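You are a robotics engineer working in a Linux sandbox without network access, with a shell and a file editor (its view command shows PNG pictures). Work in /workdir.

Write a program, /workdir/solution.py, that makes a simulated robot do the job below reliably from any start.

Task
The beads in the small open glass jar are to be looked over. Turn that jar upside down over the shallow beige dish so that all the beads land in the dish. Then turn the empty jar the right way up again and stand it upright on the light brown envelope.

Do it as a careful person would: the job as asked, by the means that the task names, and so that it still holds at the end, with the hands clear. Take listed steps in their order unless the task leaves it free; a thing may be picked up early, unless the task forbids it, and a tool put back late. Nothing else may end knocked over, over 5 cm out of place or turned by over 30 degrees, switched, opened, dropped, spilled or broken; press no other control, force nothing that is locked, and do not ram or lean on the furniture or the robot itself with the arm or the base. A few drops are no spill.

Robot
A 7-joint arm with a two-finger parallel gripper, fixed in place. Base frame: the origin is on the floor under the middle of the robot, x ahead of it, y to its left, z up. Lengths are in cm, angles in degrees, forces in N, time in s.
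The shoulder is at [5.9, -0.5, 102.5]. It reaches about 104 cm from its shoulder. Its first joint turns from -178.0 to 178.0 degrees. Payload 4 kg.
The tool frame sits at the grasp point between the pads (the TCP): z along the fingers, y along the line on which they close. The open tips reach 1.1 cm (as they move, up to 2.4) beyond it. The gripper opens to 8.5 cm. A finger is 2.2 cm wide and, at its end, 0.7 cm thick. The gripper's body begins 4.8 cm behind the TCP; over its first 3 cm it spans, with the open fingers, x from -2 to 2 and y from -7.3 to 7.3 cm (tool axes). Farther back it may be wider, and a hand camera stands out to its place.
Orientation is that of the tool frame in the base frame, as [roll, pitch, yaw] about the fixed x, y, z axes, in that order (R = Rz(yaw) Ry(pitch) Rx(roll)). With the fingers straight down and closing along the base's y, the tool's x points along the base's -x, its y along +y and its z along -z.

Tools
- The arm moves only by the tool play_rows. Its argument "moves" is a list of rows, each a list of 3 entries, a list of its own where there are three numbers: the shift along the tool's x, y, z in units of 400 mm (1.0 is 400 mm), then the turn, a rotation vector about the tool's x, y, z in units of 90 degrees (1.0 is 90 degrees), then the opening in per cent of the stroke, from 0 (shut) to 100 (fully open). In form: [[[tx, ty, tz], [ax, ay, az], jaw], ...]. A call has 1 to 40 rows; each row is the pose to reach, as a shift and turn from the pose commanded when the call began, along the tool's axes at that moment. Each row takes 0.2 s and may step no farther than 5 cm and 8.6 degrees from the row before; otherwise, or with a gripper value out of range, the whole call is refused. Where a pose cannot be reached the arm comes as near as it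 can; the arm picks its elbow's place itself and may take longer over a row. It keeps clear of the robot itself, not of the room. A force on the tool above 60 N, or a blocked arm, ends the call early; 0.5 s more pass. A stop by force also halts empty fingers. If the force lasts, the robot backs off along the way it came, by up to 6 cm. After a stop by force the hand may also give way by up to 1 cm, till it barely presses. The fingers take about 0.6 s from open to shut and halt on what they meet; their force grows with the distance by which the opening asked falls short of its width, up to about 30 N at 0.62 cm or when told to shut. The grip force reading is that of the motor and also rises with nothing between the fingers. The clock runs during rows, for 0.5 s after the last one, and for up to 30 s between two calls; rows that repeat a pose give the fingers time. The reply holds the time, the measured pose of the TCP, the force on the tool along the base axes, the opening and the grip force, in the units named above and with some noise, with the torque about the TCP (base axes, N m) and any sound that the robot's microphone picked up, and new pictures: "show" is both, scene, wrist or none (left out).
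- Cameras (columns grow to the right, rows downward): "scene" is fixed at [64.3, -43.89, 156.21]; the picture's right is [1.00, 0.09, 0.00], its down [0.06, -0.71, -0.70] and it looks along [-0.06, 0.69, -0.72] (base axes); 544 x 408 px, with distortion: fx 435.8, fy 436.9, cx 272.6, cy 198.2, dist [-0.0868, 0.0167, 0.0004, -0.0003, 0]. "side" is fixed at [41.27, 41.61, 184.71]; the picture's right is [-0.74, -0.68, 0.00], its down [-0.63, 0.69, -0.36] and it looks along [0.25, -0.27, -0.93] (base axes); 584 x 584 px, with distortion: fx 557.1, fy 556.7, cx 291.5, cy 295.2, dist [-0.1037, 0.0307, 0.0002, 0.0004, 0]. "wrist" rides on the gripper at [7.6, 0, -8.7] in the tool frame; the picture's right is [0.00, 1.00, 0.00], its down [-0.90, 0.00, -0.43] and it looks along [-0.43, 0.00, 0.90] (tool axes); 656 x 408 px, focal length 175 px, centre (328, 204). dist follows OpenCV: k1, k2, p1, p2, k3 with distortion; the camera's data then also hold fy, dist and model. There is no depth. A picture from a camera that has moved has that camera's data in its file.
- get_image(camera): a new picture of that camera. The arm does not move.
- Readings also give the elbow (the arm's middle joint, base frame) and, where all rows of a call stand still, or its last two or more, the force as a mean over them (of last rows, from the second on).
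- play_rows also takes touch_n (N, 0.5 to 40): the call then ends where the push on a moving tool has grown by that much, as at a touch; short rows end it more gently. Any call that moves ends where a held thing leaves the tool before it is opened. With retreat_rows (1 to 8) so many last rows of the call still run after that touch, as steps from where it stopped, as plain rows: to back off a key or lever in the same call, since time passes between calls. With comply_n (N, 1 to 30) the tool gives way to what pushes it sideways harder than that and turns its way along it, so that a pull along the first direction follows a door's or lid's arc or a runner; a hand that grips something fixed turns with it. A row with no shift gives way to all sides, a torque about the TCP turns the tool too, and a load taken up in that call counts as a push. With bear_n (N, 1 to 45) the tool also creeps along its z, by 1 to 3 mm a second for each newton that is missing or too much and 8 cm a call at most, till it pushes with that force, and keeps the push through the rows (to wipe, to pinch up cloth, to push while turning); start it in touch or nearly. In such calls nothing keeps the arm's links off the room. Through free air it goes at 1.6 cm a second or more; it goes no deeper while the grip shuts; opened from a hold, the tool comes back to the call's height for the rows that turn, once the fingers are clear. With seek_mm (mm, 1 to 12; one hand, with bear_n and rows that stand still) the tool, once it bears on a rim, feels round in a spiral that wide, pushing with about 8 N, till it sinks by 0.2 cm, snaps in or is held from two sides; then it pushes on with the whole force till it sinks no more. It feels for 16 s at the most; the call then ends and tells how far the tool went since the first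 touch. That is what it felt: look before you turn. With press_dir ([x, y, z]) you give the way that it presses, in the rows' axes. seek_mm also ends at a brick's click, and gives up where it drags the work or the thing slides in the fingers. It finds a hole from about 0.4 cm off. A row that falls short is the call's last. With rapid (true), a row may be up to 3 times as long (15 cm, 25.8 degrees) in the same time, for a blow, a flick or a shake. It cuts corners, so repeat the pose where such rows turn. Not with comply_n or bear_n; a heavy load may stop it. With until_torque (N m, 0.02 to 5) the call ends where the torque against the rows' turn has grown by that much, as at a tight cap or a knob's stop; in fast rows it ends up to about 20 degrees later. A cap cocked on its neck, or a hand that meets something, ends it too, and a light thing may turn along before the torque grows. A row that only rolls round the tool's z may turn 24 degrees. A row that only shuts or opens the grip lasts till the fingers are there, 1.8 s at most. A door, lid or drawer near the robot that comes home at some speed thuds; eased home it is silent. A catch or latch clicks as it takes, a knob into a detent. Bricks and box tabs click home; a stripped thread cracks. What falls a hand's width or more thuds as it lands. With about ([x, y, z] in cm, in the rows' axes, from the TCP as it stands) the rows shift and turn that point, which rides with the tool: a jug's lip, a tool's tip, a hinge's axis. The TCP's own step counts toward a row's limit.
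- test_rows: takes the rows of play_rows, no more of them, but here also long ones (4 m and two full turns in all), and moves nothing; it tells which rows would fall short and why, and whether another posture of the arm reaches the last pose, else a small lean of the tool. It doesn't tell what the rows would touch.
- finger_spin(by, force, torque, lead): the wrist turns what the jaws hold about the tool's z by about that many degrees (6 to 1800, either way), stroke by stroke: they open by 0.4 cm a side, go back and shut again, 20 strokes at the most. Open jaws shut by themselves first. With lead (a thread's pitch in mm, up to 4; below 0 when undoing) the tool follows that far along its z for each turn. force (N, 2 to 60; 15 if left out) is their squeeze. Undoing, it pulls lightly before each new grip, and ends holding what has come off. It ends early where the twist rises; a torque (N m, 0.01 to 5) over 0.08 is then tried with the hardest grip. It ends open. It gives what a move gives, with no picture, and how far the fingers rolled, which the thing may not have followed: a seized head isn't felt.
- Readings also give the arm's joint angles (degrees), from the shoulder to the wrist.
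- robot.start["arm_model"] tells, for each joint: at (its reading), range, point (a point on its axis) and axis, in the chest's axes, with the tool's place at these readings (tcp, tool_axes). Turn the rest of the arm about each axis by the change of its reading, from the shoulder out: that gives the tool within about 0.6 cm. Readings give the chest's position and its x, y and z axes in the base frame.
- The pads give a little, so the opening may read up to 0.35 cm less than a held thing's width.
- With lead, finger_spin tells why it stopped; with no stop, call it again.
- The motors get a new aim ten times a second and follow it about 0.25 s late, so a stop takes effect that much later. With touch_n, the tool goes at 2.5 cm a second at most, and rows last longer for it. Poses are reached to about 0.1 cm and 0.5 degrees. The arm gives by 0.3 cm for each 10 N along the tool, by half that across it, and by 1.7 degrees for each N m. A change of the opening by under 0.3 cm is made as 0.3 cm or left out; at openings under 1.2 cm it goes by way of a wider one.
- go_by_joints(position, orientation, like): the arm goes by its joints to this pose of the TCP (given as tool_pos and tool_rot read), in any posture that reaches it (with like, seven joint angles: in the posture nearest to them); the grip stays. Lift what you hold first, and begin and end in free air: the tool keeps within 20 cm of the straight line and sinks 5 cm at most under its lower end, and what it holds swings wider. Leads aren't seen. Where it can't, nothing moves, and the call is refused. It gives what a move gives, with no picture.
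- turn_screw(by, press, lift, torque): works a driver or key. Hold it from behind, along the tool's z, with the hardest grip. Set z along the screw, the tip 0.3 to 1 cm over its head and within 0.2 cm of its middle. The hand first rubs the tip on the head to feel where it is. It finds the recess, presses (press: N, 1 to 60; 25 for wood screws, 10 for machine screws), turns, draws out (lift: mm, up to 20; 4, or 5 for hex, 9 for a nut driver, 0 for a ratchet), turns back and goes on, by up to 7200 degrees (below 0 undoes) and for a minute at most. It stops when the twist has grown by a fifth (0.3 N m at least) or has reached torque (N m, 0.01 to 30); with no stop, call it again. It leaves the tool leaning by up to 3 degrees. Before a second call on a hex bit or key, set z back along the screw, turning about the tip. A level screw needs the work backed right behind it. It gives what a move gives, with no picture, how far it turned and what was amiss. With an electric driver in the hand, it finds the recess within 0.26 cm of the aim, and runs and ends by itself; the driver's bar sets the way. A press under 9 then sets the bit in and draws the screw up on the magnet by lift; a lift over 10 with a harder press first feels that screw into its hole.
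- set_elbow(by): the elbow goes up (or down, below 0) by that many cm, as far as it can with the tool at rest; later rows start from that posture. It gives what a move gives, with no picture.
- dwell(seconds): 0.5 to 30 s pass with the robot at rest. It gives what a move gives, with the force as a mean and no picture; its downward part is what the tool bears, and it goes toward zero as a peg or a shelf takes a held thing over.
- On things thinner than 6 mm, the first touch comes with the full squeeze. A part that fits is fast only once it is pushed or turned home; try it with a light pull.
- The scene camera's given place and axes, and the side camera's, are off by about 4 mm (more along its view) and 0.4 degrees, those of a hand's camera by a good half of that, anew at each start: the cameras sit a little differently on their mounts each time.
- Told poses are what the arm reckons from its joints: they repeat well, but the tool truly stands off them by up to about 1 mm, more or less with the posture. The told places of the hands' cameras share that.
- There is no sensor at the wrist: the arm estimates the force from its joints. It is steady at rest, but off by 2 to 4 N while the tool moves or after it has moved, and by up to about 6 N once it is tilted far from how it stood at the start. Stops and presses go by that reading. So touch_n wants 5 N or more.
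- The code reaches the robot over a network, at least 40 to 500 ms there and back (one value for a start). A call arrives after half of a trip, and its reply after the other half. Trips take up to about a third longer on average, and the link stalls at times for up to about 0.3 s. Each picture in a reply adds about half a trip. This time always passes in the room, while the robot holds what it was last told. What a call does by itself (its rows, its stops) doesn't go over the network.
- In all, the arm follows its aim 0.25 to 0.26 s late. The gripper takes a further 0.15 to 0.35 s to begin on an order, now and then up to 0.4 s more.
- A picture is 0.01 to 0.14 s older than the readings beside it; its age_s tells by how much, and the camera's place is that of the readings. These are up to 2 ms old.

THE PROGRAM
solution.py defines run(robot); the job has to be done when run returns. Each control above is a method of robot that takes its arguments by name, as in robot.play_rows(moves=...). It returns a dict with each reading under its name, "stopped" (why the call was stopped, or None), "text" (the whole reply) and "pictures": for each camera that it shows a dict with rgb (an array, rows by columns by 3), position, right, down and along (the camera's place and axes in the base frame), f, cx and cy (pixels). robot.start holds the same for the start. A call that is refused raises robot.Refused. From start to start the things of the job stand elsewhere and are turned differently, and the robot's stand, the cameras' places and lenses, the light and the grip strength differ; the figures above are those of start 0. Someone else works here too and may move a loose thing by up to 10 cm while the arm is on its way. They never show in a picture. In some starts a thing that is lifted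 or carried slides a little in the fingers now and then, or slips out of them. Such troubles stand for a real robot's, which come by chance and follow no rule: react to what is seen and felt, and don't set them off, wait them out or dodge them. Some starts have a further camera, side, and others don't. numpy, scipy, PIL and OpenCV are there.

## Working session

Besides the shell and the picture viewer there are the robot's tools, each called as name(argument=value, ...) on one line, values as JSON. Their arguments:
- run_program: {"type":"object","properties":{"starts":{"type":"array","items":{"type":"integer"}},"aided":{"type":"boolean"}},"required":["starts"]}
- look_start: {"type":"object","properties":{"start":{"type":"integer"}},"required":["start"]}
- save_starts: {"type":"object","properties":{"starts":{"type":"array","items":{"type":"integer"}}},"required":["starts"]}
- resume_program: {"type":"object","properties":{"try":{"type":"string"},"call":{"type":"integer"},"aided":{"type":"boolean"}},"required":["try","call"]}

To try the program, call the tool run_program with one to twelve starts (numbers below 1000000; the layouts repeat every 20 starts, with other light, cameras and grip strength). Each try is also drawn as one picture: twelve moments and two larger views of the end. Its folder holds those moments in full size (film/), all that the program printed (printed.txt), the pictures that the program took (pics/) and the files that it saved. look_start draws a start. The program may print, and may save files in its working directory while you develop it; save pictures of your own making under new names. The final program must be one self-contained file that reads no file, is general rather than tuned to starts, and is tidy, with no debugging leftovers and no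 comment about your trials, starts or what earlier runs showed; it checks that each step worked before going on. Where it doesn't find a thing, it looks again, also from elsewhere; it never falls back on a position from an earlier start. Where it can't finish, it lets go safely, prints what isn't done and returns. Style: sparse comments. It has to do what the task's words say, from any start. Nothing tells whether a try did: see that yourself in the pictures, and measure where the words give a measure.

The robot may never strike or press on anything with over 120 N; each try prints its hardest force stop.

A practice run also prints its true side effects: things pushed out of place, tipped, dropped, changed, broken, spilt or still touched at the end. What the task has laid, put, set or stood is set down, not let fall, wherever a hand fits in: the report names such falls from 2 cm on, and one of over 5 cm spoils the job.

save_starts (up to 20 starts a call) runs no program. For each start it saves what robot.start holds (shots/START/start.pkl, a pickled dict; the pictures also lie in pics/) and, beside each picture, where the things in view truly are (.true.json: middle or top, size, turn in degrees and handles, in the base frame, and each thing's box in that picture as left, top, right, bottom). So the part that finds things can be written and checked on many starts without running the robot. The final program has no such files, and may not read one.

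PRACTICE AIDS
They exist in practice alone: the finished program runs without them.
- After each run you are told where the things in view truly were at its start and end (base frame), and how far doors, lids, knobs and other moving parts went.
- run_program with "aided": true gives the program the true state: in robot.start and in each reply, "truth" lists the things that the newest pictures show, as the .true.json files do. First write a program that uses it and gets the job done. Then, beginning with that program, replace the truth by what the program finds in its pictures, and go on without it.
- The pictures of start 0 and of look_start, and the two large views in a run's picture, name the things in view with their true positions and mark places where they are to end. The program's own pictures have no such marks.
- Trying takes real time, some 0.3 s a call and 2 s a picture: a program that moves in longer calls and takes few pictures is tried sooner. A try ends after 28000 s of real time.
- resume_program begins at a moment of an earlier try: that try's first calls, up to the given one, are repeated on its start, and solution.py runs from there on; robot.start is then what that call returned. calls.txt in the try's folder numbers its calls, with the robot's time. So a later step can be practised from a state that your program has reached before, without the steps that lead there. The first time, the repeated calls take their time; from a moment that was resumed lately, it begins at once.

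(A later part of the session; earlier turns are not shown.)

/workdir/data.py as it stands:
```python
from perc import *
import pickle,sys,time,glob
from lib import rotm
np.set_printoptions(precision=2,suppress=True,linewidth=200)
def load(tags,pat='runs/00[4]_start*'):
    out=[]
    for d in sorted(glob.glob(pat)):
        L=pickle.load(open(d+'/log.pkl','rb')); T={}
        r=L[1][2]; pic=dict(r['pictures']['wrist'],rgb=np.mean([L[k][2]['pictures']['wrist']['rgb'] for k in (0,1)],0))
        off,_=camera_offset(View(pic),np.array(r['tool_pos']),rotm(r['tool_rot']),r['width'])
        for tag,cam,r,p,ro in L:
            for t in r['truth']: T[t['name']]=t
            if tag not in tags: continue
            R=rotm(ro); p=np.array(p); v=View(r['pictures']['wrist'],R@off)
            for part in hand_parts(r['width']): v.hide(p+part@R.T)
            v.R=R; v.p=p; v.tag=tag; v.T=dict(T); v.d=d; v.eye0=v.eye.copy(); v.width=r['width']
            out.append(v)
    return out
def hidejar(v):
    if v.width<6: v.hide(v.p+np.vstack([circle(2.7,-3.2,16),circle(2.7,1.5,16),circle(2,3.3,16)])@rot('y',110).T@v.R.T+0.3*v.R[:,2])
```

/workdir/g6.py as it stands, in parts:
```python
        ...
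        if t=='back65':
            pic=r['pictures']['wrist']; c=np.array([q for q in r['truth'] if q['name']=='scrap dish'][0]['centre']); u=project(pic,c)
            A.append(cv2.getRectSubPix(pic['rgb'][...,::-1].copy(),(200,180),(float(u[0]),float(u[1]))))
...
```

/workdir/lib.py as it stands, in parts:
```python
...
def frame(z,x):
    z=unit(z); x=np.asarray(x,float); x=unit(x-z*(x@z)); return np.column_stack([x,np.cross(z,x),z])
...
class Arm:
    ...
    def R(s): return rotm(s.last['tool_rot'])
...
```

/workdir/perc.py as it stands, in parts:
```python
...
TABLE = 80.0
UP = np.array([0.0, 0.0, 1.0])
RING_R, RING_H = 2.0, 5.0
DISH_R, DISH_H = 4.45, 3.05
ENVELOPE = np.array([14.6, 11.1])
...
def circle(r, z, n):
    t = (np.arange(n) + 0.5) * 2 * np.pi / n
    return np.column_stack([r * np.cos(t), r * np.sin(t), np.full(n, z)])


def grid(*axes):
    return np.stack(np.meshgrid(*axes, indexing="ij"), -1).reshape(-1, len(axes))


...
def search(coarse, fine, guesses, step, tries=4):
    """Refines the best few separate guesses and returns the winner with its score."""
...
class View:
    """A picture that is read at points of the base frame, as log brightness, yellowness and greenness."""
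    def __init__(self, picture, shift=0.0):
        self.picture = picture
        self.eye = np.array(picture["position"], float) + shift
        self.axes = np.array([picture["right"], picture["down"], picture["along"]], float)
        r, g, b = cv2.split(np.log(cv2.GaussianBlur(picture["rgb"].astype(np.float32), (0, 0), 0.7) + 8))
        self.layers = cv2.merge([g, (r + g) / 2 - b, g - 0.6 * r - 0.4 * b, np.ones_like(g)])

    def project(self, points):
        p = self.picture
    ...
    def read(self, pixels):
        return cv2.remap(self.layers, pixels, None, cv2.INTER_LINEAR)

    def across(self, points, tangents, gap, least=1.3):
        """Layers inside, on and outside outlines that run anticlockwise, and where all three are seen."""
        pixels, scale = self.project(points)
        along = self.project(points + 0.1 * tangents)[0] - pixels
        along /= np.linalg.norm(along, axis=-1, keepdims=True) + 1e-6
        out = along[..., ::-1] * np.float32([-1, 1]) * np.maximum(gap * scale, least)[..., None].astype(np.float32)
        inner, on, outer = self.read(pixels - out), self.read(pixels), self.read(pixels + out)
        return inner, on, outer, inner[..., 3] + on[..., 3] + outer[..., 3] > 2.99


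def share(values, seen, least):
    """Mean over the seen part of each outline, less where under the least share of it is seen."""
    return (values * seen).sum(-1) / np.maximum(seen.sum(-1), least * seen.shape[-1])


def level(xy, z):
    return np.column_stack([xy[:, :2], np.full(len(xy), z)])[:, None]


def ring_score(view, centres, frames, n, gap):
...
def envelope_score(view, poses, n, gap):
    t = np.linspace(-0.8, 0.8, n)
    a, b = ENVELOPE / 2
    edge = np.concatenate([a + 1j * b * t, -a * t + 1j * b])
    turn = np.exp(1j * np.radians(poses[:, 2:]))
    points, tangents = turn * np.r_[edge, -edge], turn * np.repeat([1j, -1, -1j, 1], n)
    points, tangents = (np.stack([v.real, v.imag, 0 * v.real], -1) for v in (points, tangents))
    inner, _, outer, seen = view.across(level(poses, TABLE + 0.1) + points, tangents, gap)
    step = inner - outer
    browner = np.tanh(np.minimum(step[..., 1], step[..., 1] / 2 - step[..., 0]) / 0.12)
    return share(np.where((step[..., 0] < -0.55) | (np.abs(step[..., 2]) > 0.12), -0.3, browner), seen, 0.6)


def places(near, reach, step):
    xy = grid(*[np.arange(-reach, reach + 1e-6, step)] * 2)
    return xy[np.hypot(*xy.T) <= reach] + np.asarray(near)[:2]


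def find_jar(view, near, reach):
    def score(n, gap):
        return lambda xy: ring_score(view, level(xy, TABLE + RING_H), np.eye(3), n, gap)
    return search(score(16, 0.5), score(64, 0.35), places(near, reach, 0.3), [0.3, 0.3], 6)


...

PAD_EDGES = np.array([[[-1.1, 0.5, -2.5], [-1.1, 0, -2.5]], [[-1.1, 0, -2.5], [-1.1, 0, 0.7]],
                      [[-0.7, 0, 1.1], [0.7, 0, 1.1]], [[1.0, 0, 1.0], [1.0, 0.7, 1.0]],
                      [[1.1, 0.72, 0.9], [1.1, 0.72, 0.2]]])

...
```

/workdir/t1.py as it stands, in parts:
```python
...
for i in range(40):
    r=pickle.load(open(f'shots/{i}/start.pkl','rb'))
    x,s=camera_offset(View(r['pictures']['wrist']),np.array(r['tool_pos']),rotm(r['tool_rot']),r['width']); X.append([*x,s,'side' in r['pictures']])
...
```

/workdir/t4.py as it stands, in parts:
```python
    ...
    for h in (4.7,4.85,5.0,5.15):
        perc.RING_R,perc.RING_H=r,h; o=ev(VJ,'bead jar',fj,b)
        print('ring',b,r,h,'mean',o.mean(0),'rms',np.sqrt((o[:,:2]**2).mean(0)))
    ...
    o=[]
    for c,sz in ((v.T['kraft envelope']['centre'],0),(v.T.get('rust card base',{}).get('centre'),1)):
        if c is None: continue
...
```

View /workdir/v/w.jpg

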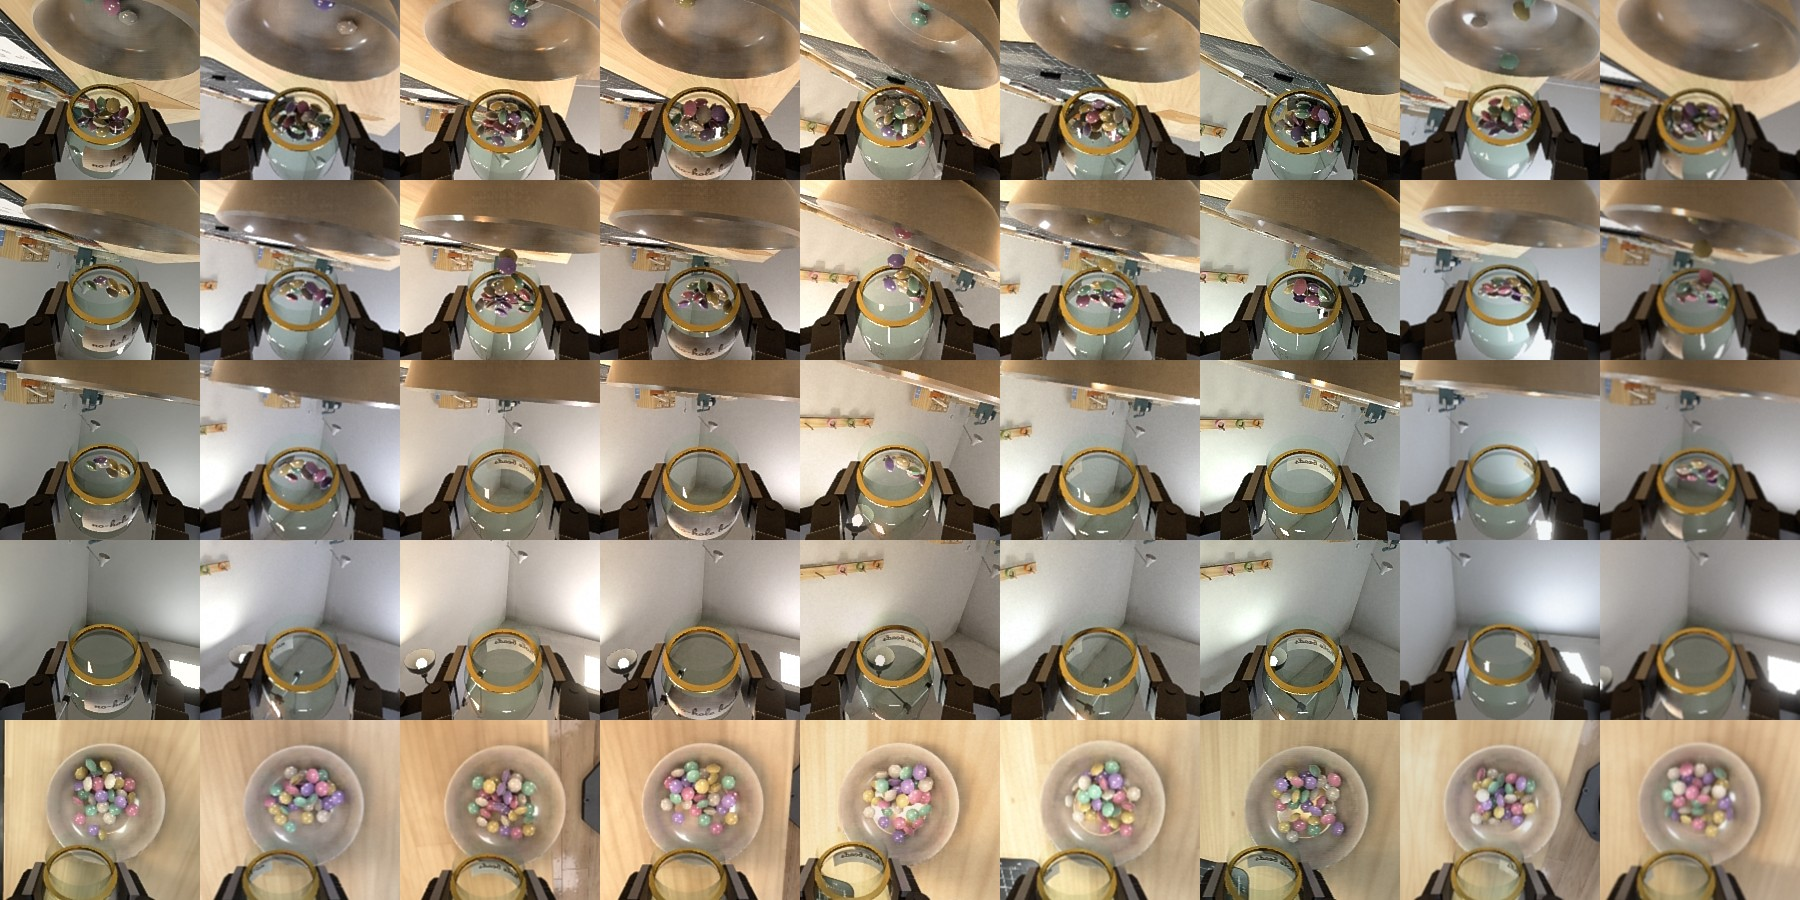

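```bash
cd /workdir; df -h . | tail -1; python3 - <<'E'
s=open('perc.py').read()
s=s.replace("RING_R, RING_H = 2.0, 5.0","RING_R, RING_H = 2.0, 4.75").replace("DISH_R, DISH_H = 4.45, 3.05","DISH_R, DISH_H = 4.47, 3.05")
s=s.replace('''PAD_EDGES = np.array([[[-1.1, 0.5, -2.5], [-1.1, 0, -2.5]], [[-1.1, 0, -2.5], [-1.1, 0, 0.7]],
                      [[-0.7, 0, 1.1], [0.7, 0, 1.1]], [[1.0, 0, 1.0], [1.0, 0.7, 1.0]],
                      [[1.1, 0.72, 0.9], [1.1, 0.72, 0.2]]])''','''PAD_EDGES = np.array([[[-1.19, 0.5, -2.44], [-1.19, 0, -2.44]], [[-1.19, 0, -2.44], [-1.19, 0, 0.76]],
                      [[-0.79, 0, 1.16], [0.61, 0, 1.16]], [[0.91, 0, 1.06], [0.91, 0.7, 1.06]],
                      [[1.01, 0.72, 0.96], [1.01, 0.72, 0.26]]])''')
s=s.replace('''    inner, _, outer, seen = view.across(level(poses, TABLE + 0.1) + points, tangents, gap)
    step = inner - outer
    browner = np.tanh(np.minimum(step[..., 1], step[..., 1] / 2 - step[..., 0]) / 0.12)
    return share(np.where((step[..., 0] < -0.55) | (np.abs(step[..., 2]) > 0.12), -0.3, browner), seen, 0.6)
''','''    centres = level(poses, TABLE + 0.1)
    inner, _, outer, seen = view.across(centres + points, tangents, gap)
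    step, face = inner - outer, view.at(centres + 0.75 * points)
    browner = np.tanh(np.minimum(step[..., 1], step[..., 1] / 2 - step[..., 0]) / 0.12)
    other = (face[..., 0] - outer[..., 0] < -0.55) | (np.abs(face[..., 2] - outer[..., 2]) > 0.12)
    return share(np.where(other & (face[..., 3] > 0.99), -0.3, browner), seen, 0.6)
''')
s=s.replace('''    def across(self''','''    def at(self, points):
        return self.read(self.project(points)[0])

    def across(self''')
s=s.replace('''def places(''','''def bead_score(view, centres):
    """Near 1 where green and magenta specks lie close together, as the beads do."""
    heap = np.vstack([circle(r, z, n) for r, n in ((0.7, 5), (1.7, 11)) for z in (0.8, 2.2)])
    layers = view.at(centres + heap)
    tint, seen = layers[..., 2] - view.tint, layers[..., 3] > 0.99
    green, magenta = (share(np.clip(s * tint - 0.02, 0, 0.15), seen, 0.6) for s in (1, -1))
    return np.tanh(np.sqrt(green * magenta) / 0.015)


def places(''')
s=s.replace('''np.ones_like(g)])
''','''np.ones_like(g)])
        self.tint = np.median(self.layers[::4, ::4, 2])
''')
s=s.replace('''def find_jar(view, near, reach):
    def score(n, gap):
        return lambda xy: ring_score(view, level(xy, TABLE + RING_H), np.eye(3), n, gap)
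''','''def find_jar(view, near, reach, full=0):
    def score(n, gap):
        return lambda xy: (ring_score(view, level(xy, TABLE + RING_H), np.eye(3), n, gap)
                           + (full * bead_score(view, level(xy, TABLE)) if full else 0))
''')
s+='''

def jar_axes(pitch):
    """The jar's axes in the tool frame when the fingers point down at it by this pitch."""
    s, c = np.sin(np.radians(pitch)), np.cos(np.radians(pitch))
    return np.moveaxis(np.array([[s, 0 * s, c], [0 * s, 0 * s - 1, 0 * s], [c, 0 * s, -s]]), (0, 1), (-2, -1))


def find_held_ring(view, p, frame, near):
    """The gold ring's middle in the tool frame, and the fingers' pitch against the jar."""
    def score(n, gap):
        return lambda g: ring_score(view, (p + g[:, :3] @ frame.T)[:, None], frame @ jar_axes(g[:, 3]), n, gap)
    shifts = np.arange(-2.4, 2.5, 0.3)
    guesses = near + grid(shifts, [0], shifts, np.arange(-30, 31, 10))
    return search(score(24, 0.45), score(96, 0.35), guesses, [0.3, 0.2, 0.3, 10], 3)
'''
open('perc.py','w').write(s)
E
cat > t5.py <<'E'
from data import *
import perc,json
def fp(view,name,c,**k):
    f={'bead jar':find_jar,'scrap dish':find_dish,'kraft envelope':find_envelope}[name]
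    x,s=f(view,c,2.5,**k)
    old=perc.places
    def pl(near,reach,step):
        q=old(near,reach,step); return q[(np.hypot(*(q-c[:2]).T)>(12 if 'env' in name else 5))&(np.hypot(q[:,0]-6,q[:,1])<98)&(q[:,0]>35)]
    perc.places=pl; y,s2=f(view,[65,17],60,**k); perc.places=old
    return np.linalg.norm(x[:2]-c[:2]),s,s2
N=(('bead jar',{}),('bead jar',{'full':0.4}),('scrap dish',{}),('kraft envelope',{}))
def rep(tag,A):
    A=np.array(A)
    for k,(n,kw) in enumerate(N):
        a=A[:,k]; print(tag,n,kw,'err max %.1f'%a[:,0].max(),'true low',np.sort(a[:,1])[:5],'false high',np.sort(a[:,2])[-5:],'wrong',(a[:,2]>a[:,1]).sum())
rep('survey',[[fp(v,n,np.array(v.T[n]['centre']),**k) for n,k in N] for v in load(('survey',))])
for cam in ('scene','side'):
    A=[]
    for i in range(0,40):
        r=pickle.load(open(f'shots/{i}/start.pkl','rb')); T={t['name']:np.array(t['centre']) for t in json.load(open(f'shots/{i}/pics/000_{cam}.true.json'))['things']}
        v=View(r['pictures'][cam]); A.append([fp(v,n,T[n],**k) for n,k in N])
    rep(cam,A)
F=jar_axes(20); near=np.r_[F@[0.3,0,RING_H-3.2],20]
V=load(('grip','lift','over','th75','th100','th120','th135','th150','th165','th180','back65','back20','env0','env','down'))
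o={};ref={}
for v in V:
    if v.d.endswith('t1'): continue
    v.layers[...,3]=1
    x,s=find_held_ring(v,v.p,v.R,near); o.setdefault(v.tag,[]).append([*(x-near),s])
for k,a in o.items(): a=np.array(a); print(k,a.mean(0),a.std(0),a[:,4].min().round(2))
E
time python3 t5.py
```

```text
/dev/vda        252G  2.0G   80G   3% /
survey bead jar {} err max 0.4 true low [0.21 0.25 0.25 0.26 0.29] false high [0.13 0.14 0.14 0.14 0.16] wrong 0
survey bead jar {'full': 0.4} err max 0.4 true low [0.55 0.58 0.6  0.62 0.64] false high [0.3  0.33 0.33 0.34 0.36] wrong 0
survey scrap dish {} err max 0.3 true low [0.61 0.71 0.72 0.72 0.73] false high [0.37 0.37 0.38 0.4  0.46] wrong 0
survey kraft envelope {} err max 0.4 true low [0.65 0.69 0.77 0.78 0.82] false high [0.24 0.32 0.36 0.38 0.55] wrong 0
scene bead jar {} err max 1.9 true low [0.07 0.13 0.14 0.18 0.19] false high [0.2  0.22 0.22 0.25 0.26] wrong 3
scene bead jar {'full': 0.4} err max 2.0 true low [0.27 0.35 0.39 0.48 0.49] false high [0.37 0.37 0.37 0.38 0.43] wrong 1
scene scrap dish {} err max 1.6 true low [0.34 0.36 0.47 0.48 0.52] false high [0.48 0.5  0.51 0.54 0.58] wrong 2
scene kraft envelope {} err max 2.0 true low [0.6  0.61 0.69 0.76 0.78] false high [0.38 0.38 0.39 0.39 0.43] wrong 0
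side bead jar {} err max 0.8 true low [0.26 0.27 0.3  0.31 0.32] false high [0.17 0.17 0.18 0.2  0.22] wrong 0
side bead jar {'full': 0.4} err max 0.8 true low [0.64 0.65 0.65 0.65 0.67] false high [0.37 0.39 0.39 0.4  0.42] wrong 0
side scrap dish {} err max 0.7 true low [0.44 0.57 0.58 0.6  0.61] false high [0.38 0.39 0.39 0.4  0.51] wrong 0
side kraft envelope {} err max 0.7 true low [0.67 0.7  0.77 0.79 0.81] false high [0.37 0.45 0.49 0.55 0.6 ] wrong 0
grip [ 0.24 -0.06 -0.26 -4.31  0.89] [0.26 0.05 0.4  3.17 0.06] 0.79
lift [ 0.24 -0.07 -0.25 -4.17  0.87] [0.28 0.05 0.45 3.81 0.06] 0.77
over [ 0.24 -0.04 -0.14 -5.21  0.95] [0.07 0.03 0.09 2.04 0.02] 0.92
th75 [ 0.14  0.   -0.06 -3.33  0.99] [0.08 0.04 0.1  0.83 0.  ] 0.98
th100 [ 0.16 -0.   -0.06 -2.71  0.98] [0.08 0.04 0.06 0.66 0.06] 0.82
th120 [ 0.15 -0.01 -0.03 -2.01  1.  ] [0.09 0.04 0.1  1.52 0.  ] 0.99
th135 [ 0.22  0.01 -0.13 -2.01  0.95] [0.12 0.05 0.18 4.17 0.06] 0.85
th150 [ 0.14 -0.01 -0.05 -1.94  1.  ] [0.08 0.04 0.08 0.75 0.  ] 1.0
th165 [ 0.11 -0.01 -0.04 -2.01  1.  ] [0.08 0.04 0.08 0.39 0.  ] 1.0
th180 [ 0.11 -0.03 -0.04 -2.01  1.  ] [0.05 0.05 0.05 0.77 0.  ] 1.0
back65 [ 0.16 -0.01 -0.1  -3.68  0.99] [0.06 0.04 0.1  0.86 0.01] 0.97
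back20 [ 0.05 -0.02  0.07 -0.97  0.8 ] [0.11 0.08 0.23 1.56 0.06] 0.71
env0 [ 0.05 -0.04 -0.03 -2.71  0.87] [0.29 0.08 0.34 4.85 0.03] 0.81
env [ 0.06 -0.03 -0.01 -1.46  0.87] [0.24 0.09 0.39 5.22 0.06] 0.72
down [ 0.09 -0.04 -0.06 -3.19  0.86] [0.25 0.07 0.34 3.8  0.03] 0.82
real	1m42.369s
user	1m41.162s
sys	0m0.936s
```

```bash
cd /workdir; cat > t6.py <<'E'
from data import *
F=jar_axes(20); near=np.r_[F@[0.3,0,RING_H-3.2],20]
V=[v for v in load(('lift','env','th100')) if v.d[-1] in '234679']
A=[];B=[]
for v in V:
    v.layers[...,3]=1
    x,s=find_held_ring(v,v.p,v.R,near)
    im=cv2.resize(v.picture['rgb'][195:295,278:378,::-1],None,fx=3,fy=3,interpolation=cv2.INTER_CUBIC)
    f=v.layers[195:295,278:378]; f=cv2.cvtColor(cv2.resize(np.clip((f[...,1]+2*f[...,2])*130,0,255).astype(np.uint8),None,fx=3,fy=3),8)
    for g,c in ((x,(0,0,255)),(near,(255,0,0))):
        for u in v.project(v.p+(g[:3]+circle(RING_R,0,32)@jar_axes(g[3]).T)@v.R.T)[0]:
            cv2.circle(f,tuple(((u-[278,195]+.5)*3).astype(int).tolist()),1,c,-1)
    cv2.putText(im,str((x-near).round(1)),(2,12),0,.45,(0,0,255))
    A.append(np.vstack([im,f]))
cv2.imwrite('v/w.jpg',np.vstack([np.hstack(A[k::3]) for k in (0,2)]),[1,90])
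E
python3 t6.py
```

```text
(no output)
```

View /workdir/v/w.jpg

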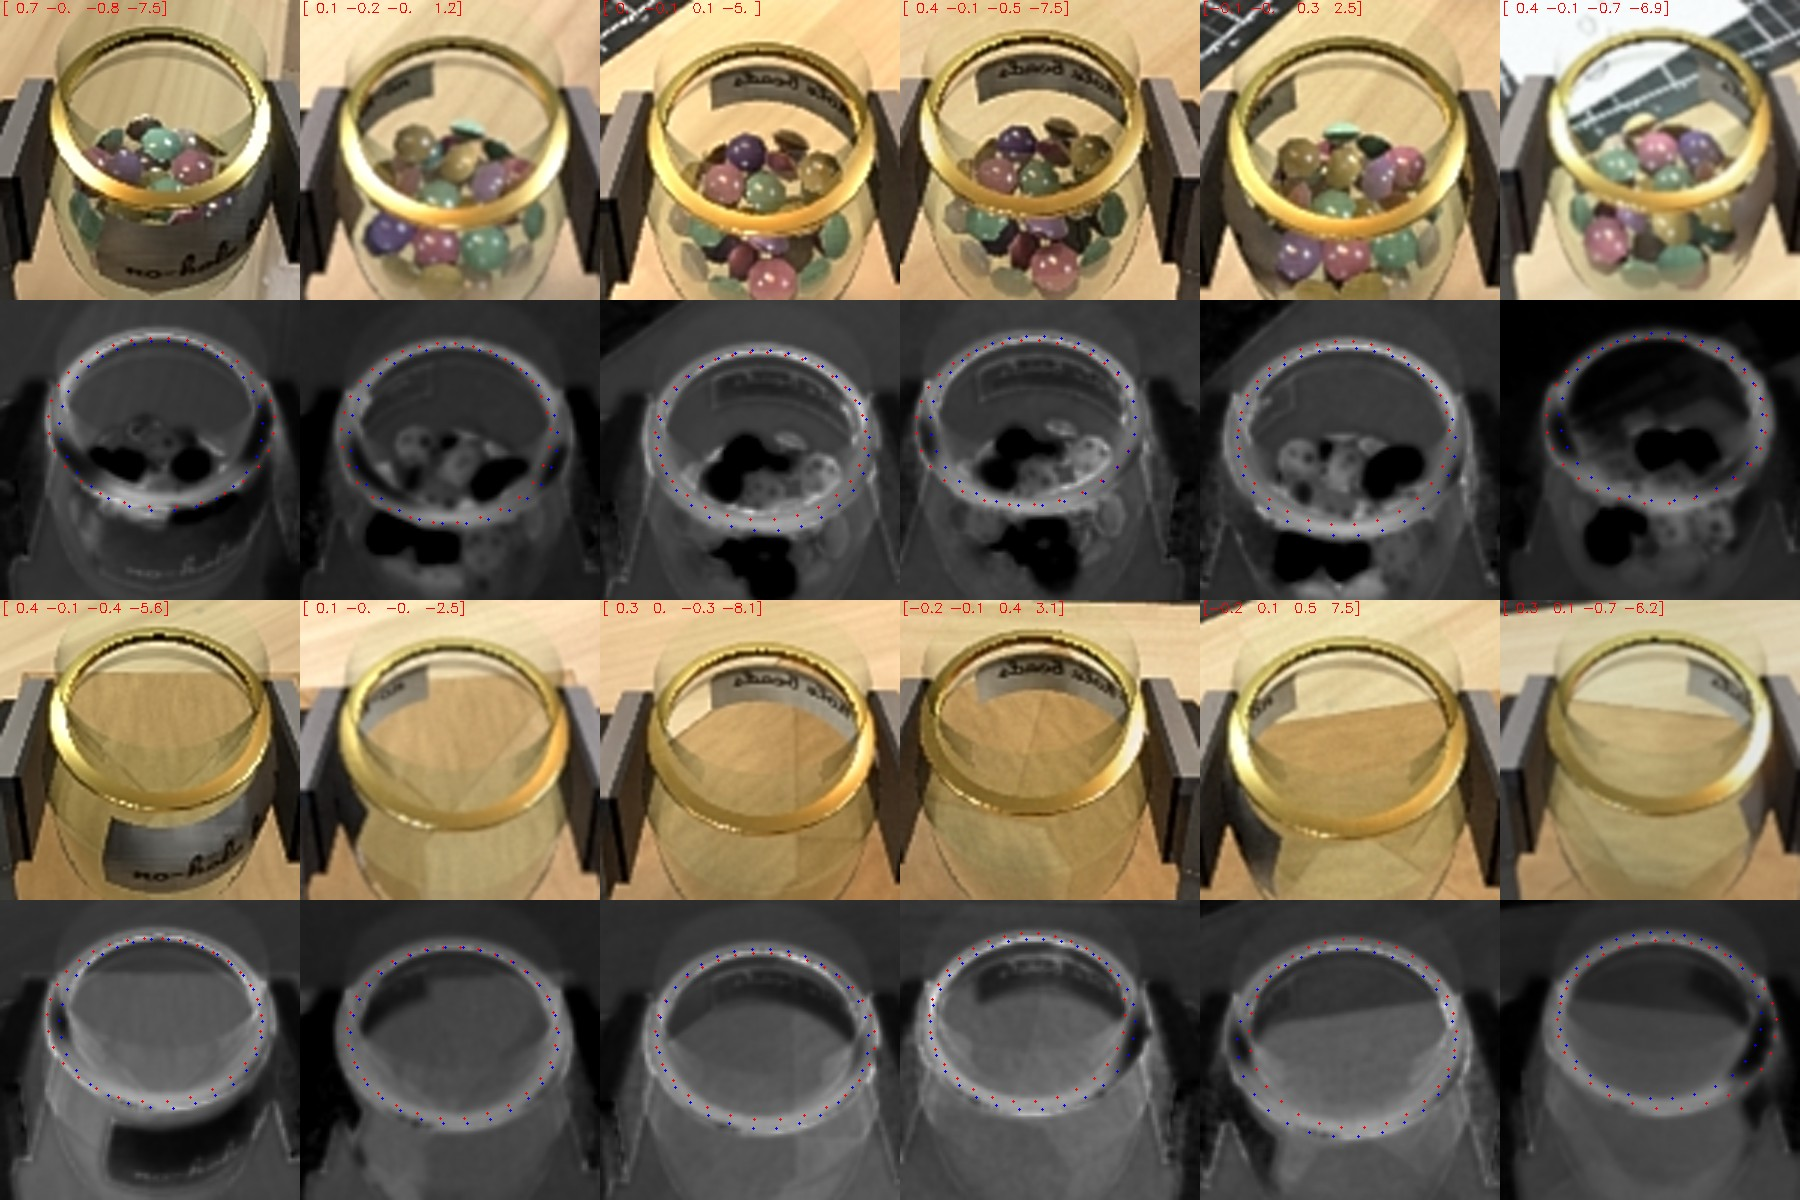

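```bash
cd /workdir; cat > t7.py <<'E'
from data import *
F=jar_axes(20); near=np.r_[F@[0.3,0,RING_H-3.2],20]
V=[v for v in load(('grip','lift','over','th100','th135','th180','back20','env0','env','down')) if not v.d.endswith('t1')]
for v in V: v.layers[...,3]=1
def edge(v,g,r,z,n=96,part=slice(None)):
    c=circle(r,z-RING_H,n)[part]; A=np.swapaxes(v.R@jar_axes(g[:,3]),-1,-2)
    i,_,o,seen=v.across((v.p+g[:,:3]@v.R.T)[:,None]+c@A,np.cross(UP,c)@A,0,1.0)
    d=(i-o)[...,:3]*[1,1.5,3]
    return np.tanh(np.linalg.norm(d,axis=-1)/0.4).mean(-1)
rs=np.arange(1.7,2.4,.05); zs=np.arange(4.3,5.4,.1)
M=np.array([[np.mean([edge(v,near[None],r,z)[0] for v in V[::2]]) for r in rs] for z in zs])
print('     ',rs)
for z,m in zip(zs,M): print('%.2f '%z,m)
E
python3 t7.py
```

```text
      [1.7  1.75 1.8  1.85 1.9  1.95 2.   2.05 2.1  2.15 2.2  2.25 2.3  2.35]
4.30  [0.44 0.45 0.48 0.52 0.57 0.61 0.62 0.61 0.6  0.61 0.61 0.61 0.6  0.6 ]
4.40  [0.48 0.48 0.5  0.54 0.59 0.63 0.64 0.66 0.67 0.65 0.63 0.63 0.62 0.62]
4.50  [0.5  0.53 0.54 0.56 0.6  0.65 0.68 0.7  0.69 0.68 0.66 0.66 0.65 0.63]
4.60  [0.53 0.57 0.6  0.61 0.64 0.67 0.68 0.68 0.71 0.72 0.7  0.69 0.67 0.63]
4.70  [0.53 0.6  0.68 0.7  0.67 0.64 0.64 0.67 0.71 0.76 0.76 0.72 0.67 0.59]
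4.80  [0.56 0.67 0.74 0.74 0.69 0.62 0.6  0.64 0.73 0.79 0.79 0.72 0.62 0.52]
4.90  [0.61 0.7  0.76 0.75 0.7  0.61 0.57 0.64 0.75 0.79 0.76 0.67 0.55 0.46]
5.00  [0.63 0.69 0.74 0.74 0.68 0.62 0.6  0.64 0.71 0.72 0.67 0.6  0.52 0.44]
5.10  [0.63 0.67 0.69 0.69 0.68 0.65 0.62 0.61 0.61 0.61 0.59 0.55 0.51 0.44]
5.20  [0.62 0.63 0.64 0.66 0.67 0.64 0.58 0.54 0.52 0.52 0.54 0.53 0.5  0.45]
5.30  [0.59 0.6  0.61 0.61 0.6  0.57 0.52 0.49 0.48 0.48 0.51 0.52 0.49 0.44]
5.40  [0.57 0.56 0.54 0.53 0.52 0.49 0.46 0.46 0.47 0.48 0.48 0.49 0.46 0.42]
```

```bash
cd /workdir; ls; cat perc.py
```

```text
crop.py
data.py
e1.py
e2.py
e3.py
g1.py
g2.py
g3.py
g4.py
g5.py
g6.py
kin.py
lib.py
mont.py
ov.py
perc.py
pics
runs
shots
solution.py
start0
t1.py
t2.py
t3.py
t4.py
t5.py
t6.py
t7.py
v
import itertools
import cv2
import numpy as np
from scipy.spatial.transform import Rotation

TABLE = 80.0
UP = np.array([0.0, 0.0, 1.0])
RING_R, RING_H = 2.0, 4.75
DISH_R, DISH_H = 4.47, 3.05
ENVELOPE = np.array([14.6, 11.1])


def rot(axis, degrees):
    return Rotation.from_euler(axis, degrees, degrees=True).as_matrix()


def box(xs, ys, zs):
    return np.array(list(itertools.product(xs, ys, zs)), float)


def circle(r, z, n):
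    t = (np.arange(n) + 0.5) * 2 * np.pi / n
    return np.column_stack([r * np.cos(t), r * np.sin(t), np.full(n, z)])


def grid(*axes):
    return np.stack(np.meshgrid(*axes, indexing="ij"), -1).reshape(-1, len(axes))


def climb(score, x, step, rounds=6):
    """Pattern search for the nearest top of a score that takes many guesses at once."""
    x, step = np.array(x, float), np.array(step, float)
    offsets = grid(*[[0, -1, 1]] * len(x))
    for _ in range(rounds):
        for _ in range(5):
            values = score(x + offsets * step)
            best = int(np.argmax(values))
            x = x + offsets[best] * step
            if best == 0:
                break
        step = step / 2
    return x, float(values[best])


def search(coarse, fine, guesses, step, tries=4):
    """Refines the best few separate guesses and returns the winner with its score."""
    values = np.concatenate([coarse(guesses[i:i + 2000]) for i in range(0, len(guesses), 2000)])
    found = []
    for _ in range(tries):
        x = guesses[np.argmax(values)]
        values[(np.abs(guesses - x) <= 3.1 * np.array(step)).all(1)] = -np.inf
        found.append(climb(fine, climb(coarse, x, np.array(step) / 2, 1)[0], np.array(step) / 2, 4))
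    return max(found, key=lambda f: f[1])


class View:
    """A picture that is read at points of the base frame, as log brightness, yellowness and greenness."""

    def __init__(self, picture, shift=0.0):
        self.picture = picture
        self.eye = np.array(picture["position"], float) + shift
        self.axes = np.array([picture["right"], picture["down"], picture["along"]], float)
        r, g, b = cv2.split(np.log(cv2.GaussianBlur(picture["rgb"].astype(np.float32), (0, 0), 0.7) + 8))
        self.layers = cv2.merge([g, (r + g) / 2 - b, g - 0.6 * r - 0.4 * b, np.ones_like(g)])
        self.tint = np.median(self.layers[::4, ::4, 2])

    def project(self, points):
        p = self.picture
        x, y, depth = np.moveaxis(((points - self.eye) @ self.axes.T).astype(np.float32), -1, 0)
        behind = depth < 1
        depth = np.maximum(depth, 1)
        x, y = x / depth, y / depth
        if p.get("dist") is not None:
            k1, k2, p1, p2, k3 = p["dist"]
            r2 = x * x + y * y
            behind |= r2 > 1.5
            k = 1 + r2 * (k1 + r2 * (k2 + r2 * k3))
            x, y = x * k + 2 * p1 * x * y + p2 * (r2 + 2 * x * x), y * k + p1 * (r2 + 2 * y * y) + 2 * p2 * x * y
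        pixels = np.stack([p["f"] * x + p["cx"] - 0.5, p.get("fy", p["f"]) * y + p["cy"] - 0.5], -1)
        pixels[behind] = -1e3
        return pixels.astype(np.float32), p["f"] / depth

    def hide(self, points):
        hull = cv2.convexHull(self.project(points)[0].round().astype(np.int32))
        mask = cv2.fillConvexPoly(np.zeros(self.layers.shape[:2], np.uint8), hull, 1)
        self.layers[cv2.dilate(mask, np.ones((5, 5), np.uint8)) > 0, 3] = 0

    def read(self, pixels):
        return cv2.remap(self.layers, pixels, None, cv2.INTER_LINEAR)

    def at(self, points):
        return self.read(self.project(points)[0])

    def across(self, points, tangents, gap, least=1.3):
        """Layers inside, on and outside outlines that run anticlockwise, and where all three are seen."""
        pixels, scale = self.project(points)
        along = self.project(points + 0.1 * tangents)[0] - pixels
        along /= np.linalg.norm(along, axis=-1, keepdims=True) + 1e-6
        out = along[..., ::-1] * np.float32([-1, 1]) * np.maximum(gap * scale, least)[..., None].astype(np.float32)
        inner, on, outer = self.read(pixels - out), self.read(pixels), self.read(pixels + out)
        return inner, on, outer, inner[..., 3] + on[..., 3] + outer[..., 3] > 2.99


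def share(values, seen, least):
    """Mean over the seen part of each outline, less where under the least share of it is seen."""
    return (values * seen).sum(-1) / np.maximum(seen.sum(-1), least * seen.shape[-1])


def level(xy, z):
    return np.column_stack([xy[:, :2], np.full(len(xy), z)])[:, None]


def ring_score(view, centres, frames, n, gap):
    ring = circle(RING_R, 0, n)
    points, tangents = ring @ np.swapaxes(frames, -1, -2), np.cross(UP, ring) @ np.swapaxes(frames, -1, -2)
    inner, on, outer, seen = view.across(centres + points, tangents, gap, 1.8)
    inner, on, outer = (v[..., 1] + 2 * v[..., 2] for v in (inner, on, outer))
    ridge = 0.5 * np.minimum(on - inner, on - outer) + 0.25 * (2 * on - inner - outer)
    return share(np.tanh(ridge / 0.25), seen, 0.7)


def dish_score(view, xy, n, gap):
    rim = circle(DISH_R, 0, n)
    inner, _, outer, seen = view.across(level(xy, TABLE + DISH_H) + rim, np.cross(UP, rim), gap)
    step = outer - inner
    greyer = np.tanh((step[..., 1] + 1.5 * step[..., 2]) / 0.12)
    return share(np.where(step[..., 0] < -0.45, 0.4, np.where(step[..., 0] > 0.6, -0.3, greyer)), seen, 0.6)


def envelope_score(view, poses, n, gap):
    t = np.linspace(-0.8, 0.8, n)
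    a, b = ENVELOPE / 2
    edge = np.concatenate([a + 1j * b * t, -a * t + 1j * b])
    turn = np.exp(1j * np.radians(poses[:, 2:]))
    points, tangents = turn * np.r_[edge, -edge], turn * np.repeat([1j, -1, -1j, 1], n)
    points, tangents = (np.stack([v.real, v.imag, 0 * v.real], -1) for v in (points, tangents))
    centres = level(poses, TABLE + 0.1)
    inner, _, outer, seen = view.across(centres + points, tangents, gap)
    step, face = inner - outer, view.at(centres + 0.75 * points)
    browner = np.tanh(np.minimum(step[..., 1], step[..., 1] / 2 - step[..., 0]) / 0.12)
    other = (face[..., 0] - outer[..., 0] < -0.55) | (np.abs(face[..., 2] - outer[..., 2]) > 0.12)
    return share(np.where(other & (face[..., 3] > 0.99), -0.3, browner), seen, 0.6)


def bead_score(view, centres):
    """Near 1 where green and magenta specks lie close together, as the beads do."""
    heap = np.vstack([circle(r, z, n) for r, n in ((0.7, 5), (1.7, 11)) for z in (0.8, 2.2)])
    layers = view.at(centres + heap)
    tint, seen = layers[..., 2] - view.tint, layers[..., 3] > 0.99
    green, magenta = (share(np.clip(s * tint - 0.02, 0, 0.15), seen, 0.6) for s in (1, -1))
    return np.tanh(np.sqrt(green * magenta) / 0.015)


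def places(near, reach, step):
    xy = grid(*[np.arange(-reach, reach + 1e-6, step)] * 2)
    return xy[np.hypot(*xy.T) <= reach] + np.asarray(near)[:2]


def find_jar(view, near, reach, full=0):
    def score(n, gap):
        return lambda xy: (ring_score(view, level(xy, TABLE + RING_H), np.eye(3), n, gap)
                           + (full * bead_score(view, level(xy, TABLE)) if full else 0))
    return search(score(16, 0.5), score(64, 0.35), places(near, reach, 0.3), [0.3, 0.3], 6)


def find_dish(view, near, reach):
    def score(n, gap):
        return lambda xy: dish_score(view, xy, n, gap)
    return search(score(24, 0.6), score(96, 0.15), places(near, reach, 0.6), [0.6, 0.6])


def find_envelope(view, near, reach):
    def score(n, gap):
        return lambda poses: envelope_score(view, poses, n, gap)
    xy = places(near, reach, 1.3)
    guesses = np.vstack([np.column_stack([xy, np.full(len(xy), a)]) for a in range(0, 180, 10)])
    return search(score(4, 1.1), score(16, 0.3), guesses, [1.3, 1.3, 10])


def hand_parts(width):
    w = width / 2
    parts = [box([-2, 2], [-4.2, 4.2], [-4.8, -9])]
    for s in (-1, 1):
        parts += [box([-1.15, 1.15], [s * w, s * (w + 1.3)], [1.2 + 0.3 * (8.5 - width), -2.7]),
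                  box([-1.9, 1.9], [s * (w + 0.3), s * (w + 3.4)], [-2.4 + 0.3 * (8.5 - width), -8])]
        parts.append(np.vstack([box([-1.9, 1.9], [s * (w + 0.3)], [-2.4]), box([-1.9, 1.9], [s * 0.8, s * 7], [-7])]))
    return parts


PAD_EDGES = np.array([[[-1.19, 0.5, -2.44], [-1.19, 0, -2.44]], [[-1.19, 0, -2.44], [-1.19, 0, 0.76]],
                      [[-0.79, 0, 1.16], [0.61, 0, 1.16]], [[0.91, 0, 1.06], [0.91, 0.7, 1.06]],
                      [[1.01, 0.72, 0.96], [1.01, 0.72, 0.26]]])


def camera_offset(view, p, frame, width):
    """How far the hand camera sits off its told place, in tool axes, from the outline of the open pads."""
    t = np.linspace(0.15, 0.85, 10)[:, None]
    points = np.vstack([a + t * (b - a) for a, b in PAD_EDGES]) + [0, width / 2, 0]
    tangents = np.repeat(PAD_EDGES[:, 1] - PAD_EDGES[:, 0], len(t), 0)
    points, tangents = np.vstack([points, points * [1, -1, 1]]), np.vstack([tangents, tangents * [-1, 1, -1]])

    def score(gap):
        def contrast(shifts):
            inner, _, outer, seen = view.across(p + (points - shifts[:, None]) @ frame.T, tangents @ frame.T, gap, 1.0)
            return share(np.tanh((np.exp(inner[..., 0]) - np.exp(outer[..., 0])) / 80), seen, 1)
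        return contrast
    return search(score(0.15), score(0.05), grid(*[np.arange(-0.9, 0.91, 0.15)] * 3), [0.15] * 3, 2)


def jar_axes(pitch):
    """The jar's axes in the tool frame when the fingers point down at it by this pitch."""
    s, c = np.sin(np.radians(pitch)), np.cos(np.radians(pitch))
    return np.moveaxis(np.array([[s, 0 * s, c], [0 * s, 0 * s - 1, 0 * s], [c, 0 * s, -s]]), (0, 1), (-2, -1))


def find_held_ring(view, p, frame, near):
    """The gold ring's middle in the tool frame, and the fingers' pitch against the jar."""
    def score(n, gap):
        return lambda g: ring_score(view, (p + g[:, :3] @ frame.T)[:, None], frame @ jar_axes(g[:, 3]), n, gap)
    shifts = np.arange(-2.4, 2.5, 0.3)
    guesses = near + grid(shifts, [0], shifts, np.arange(-30, 31, 10))
    return search(score(24, 0.45), score(96, 0.35), guesses, [0.3, 0.2, 0.3, 10], 3)
```

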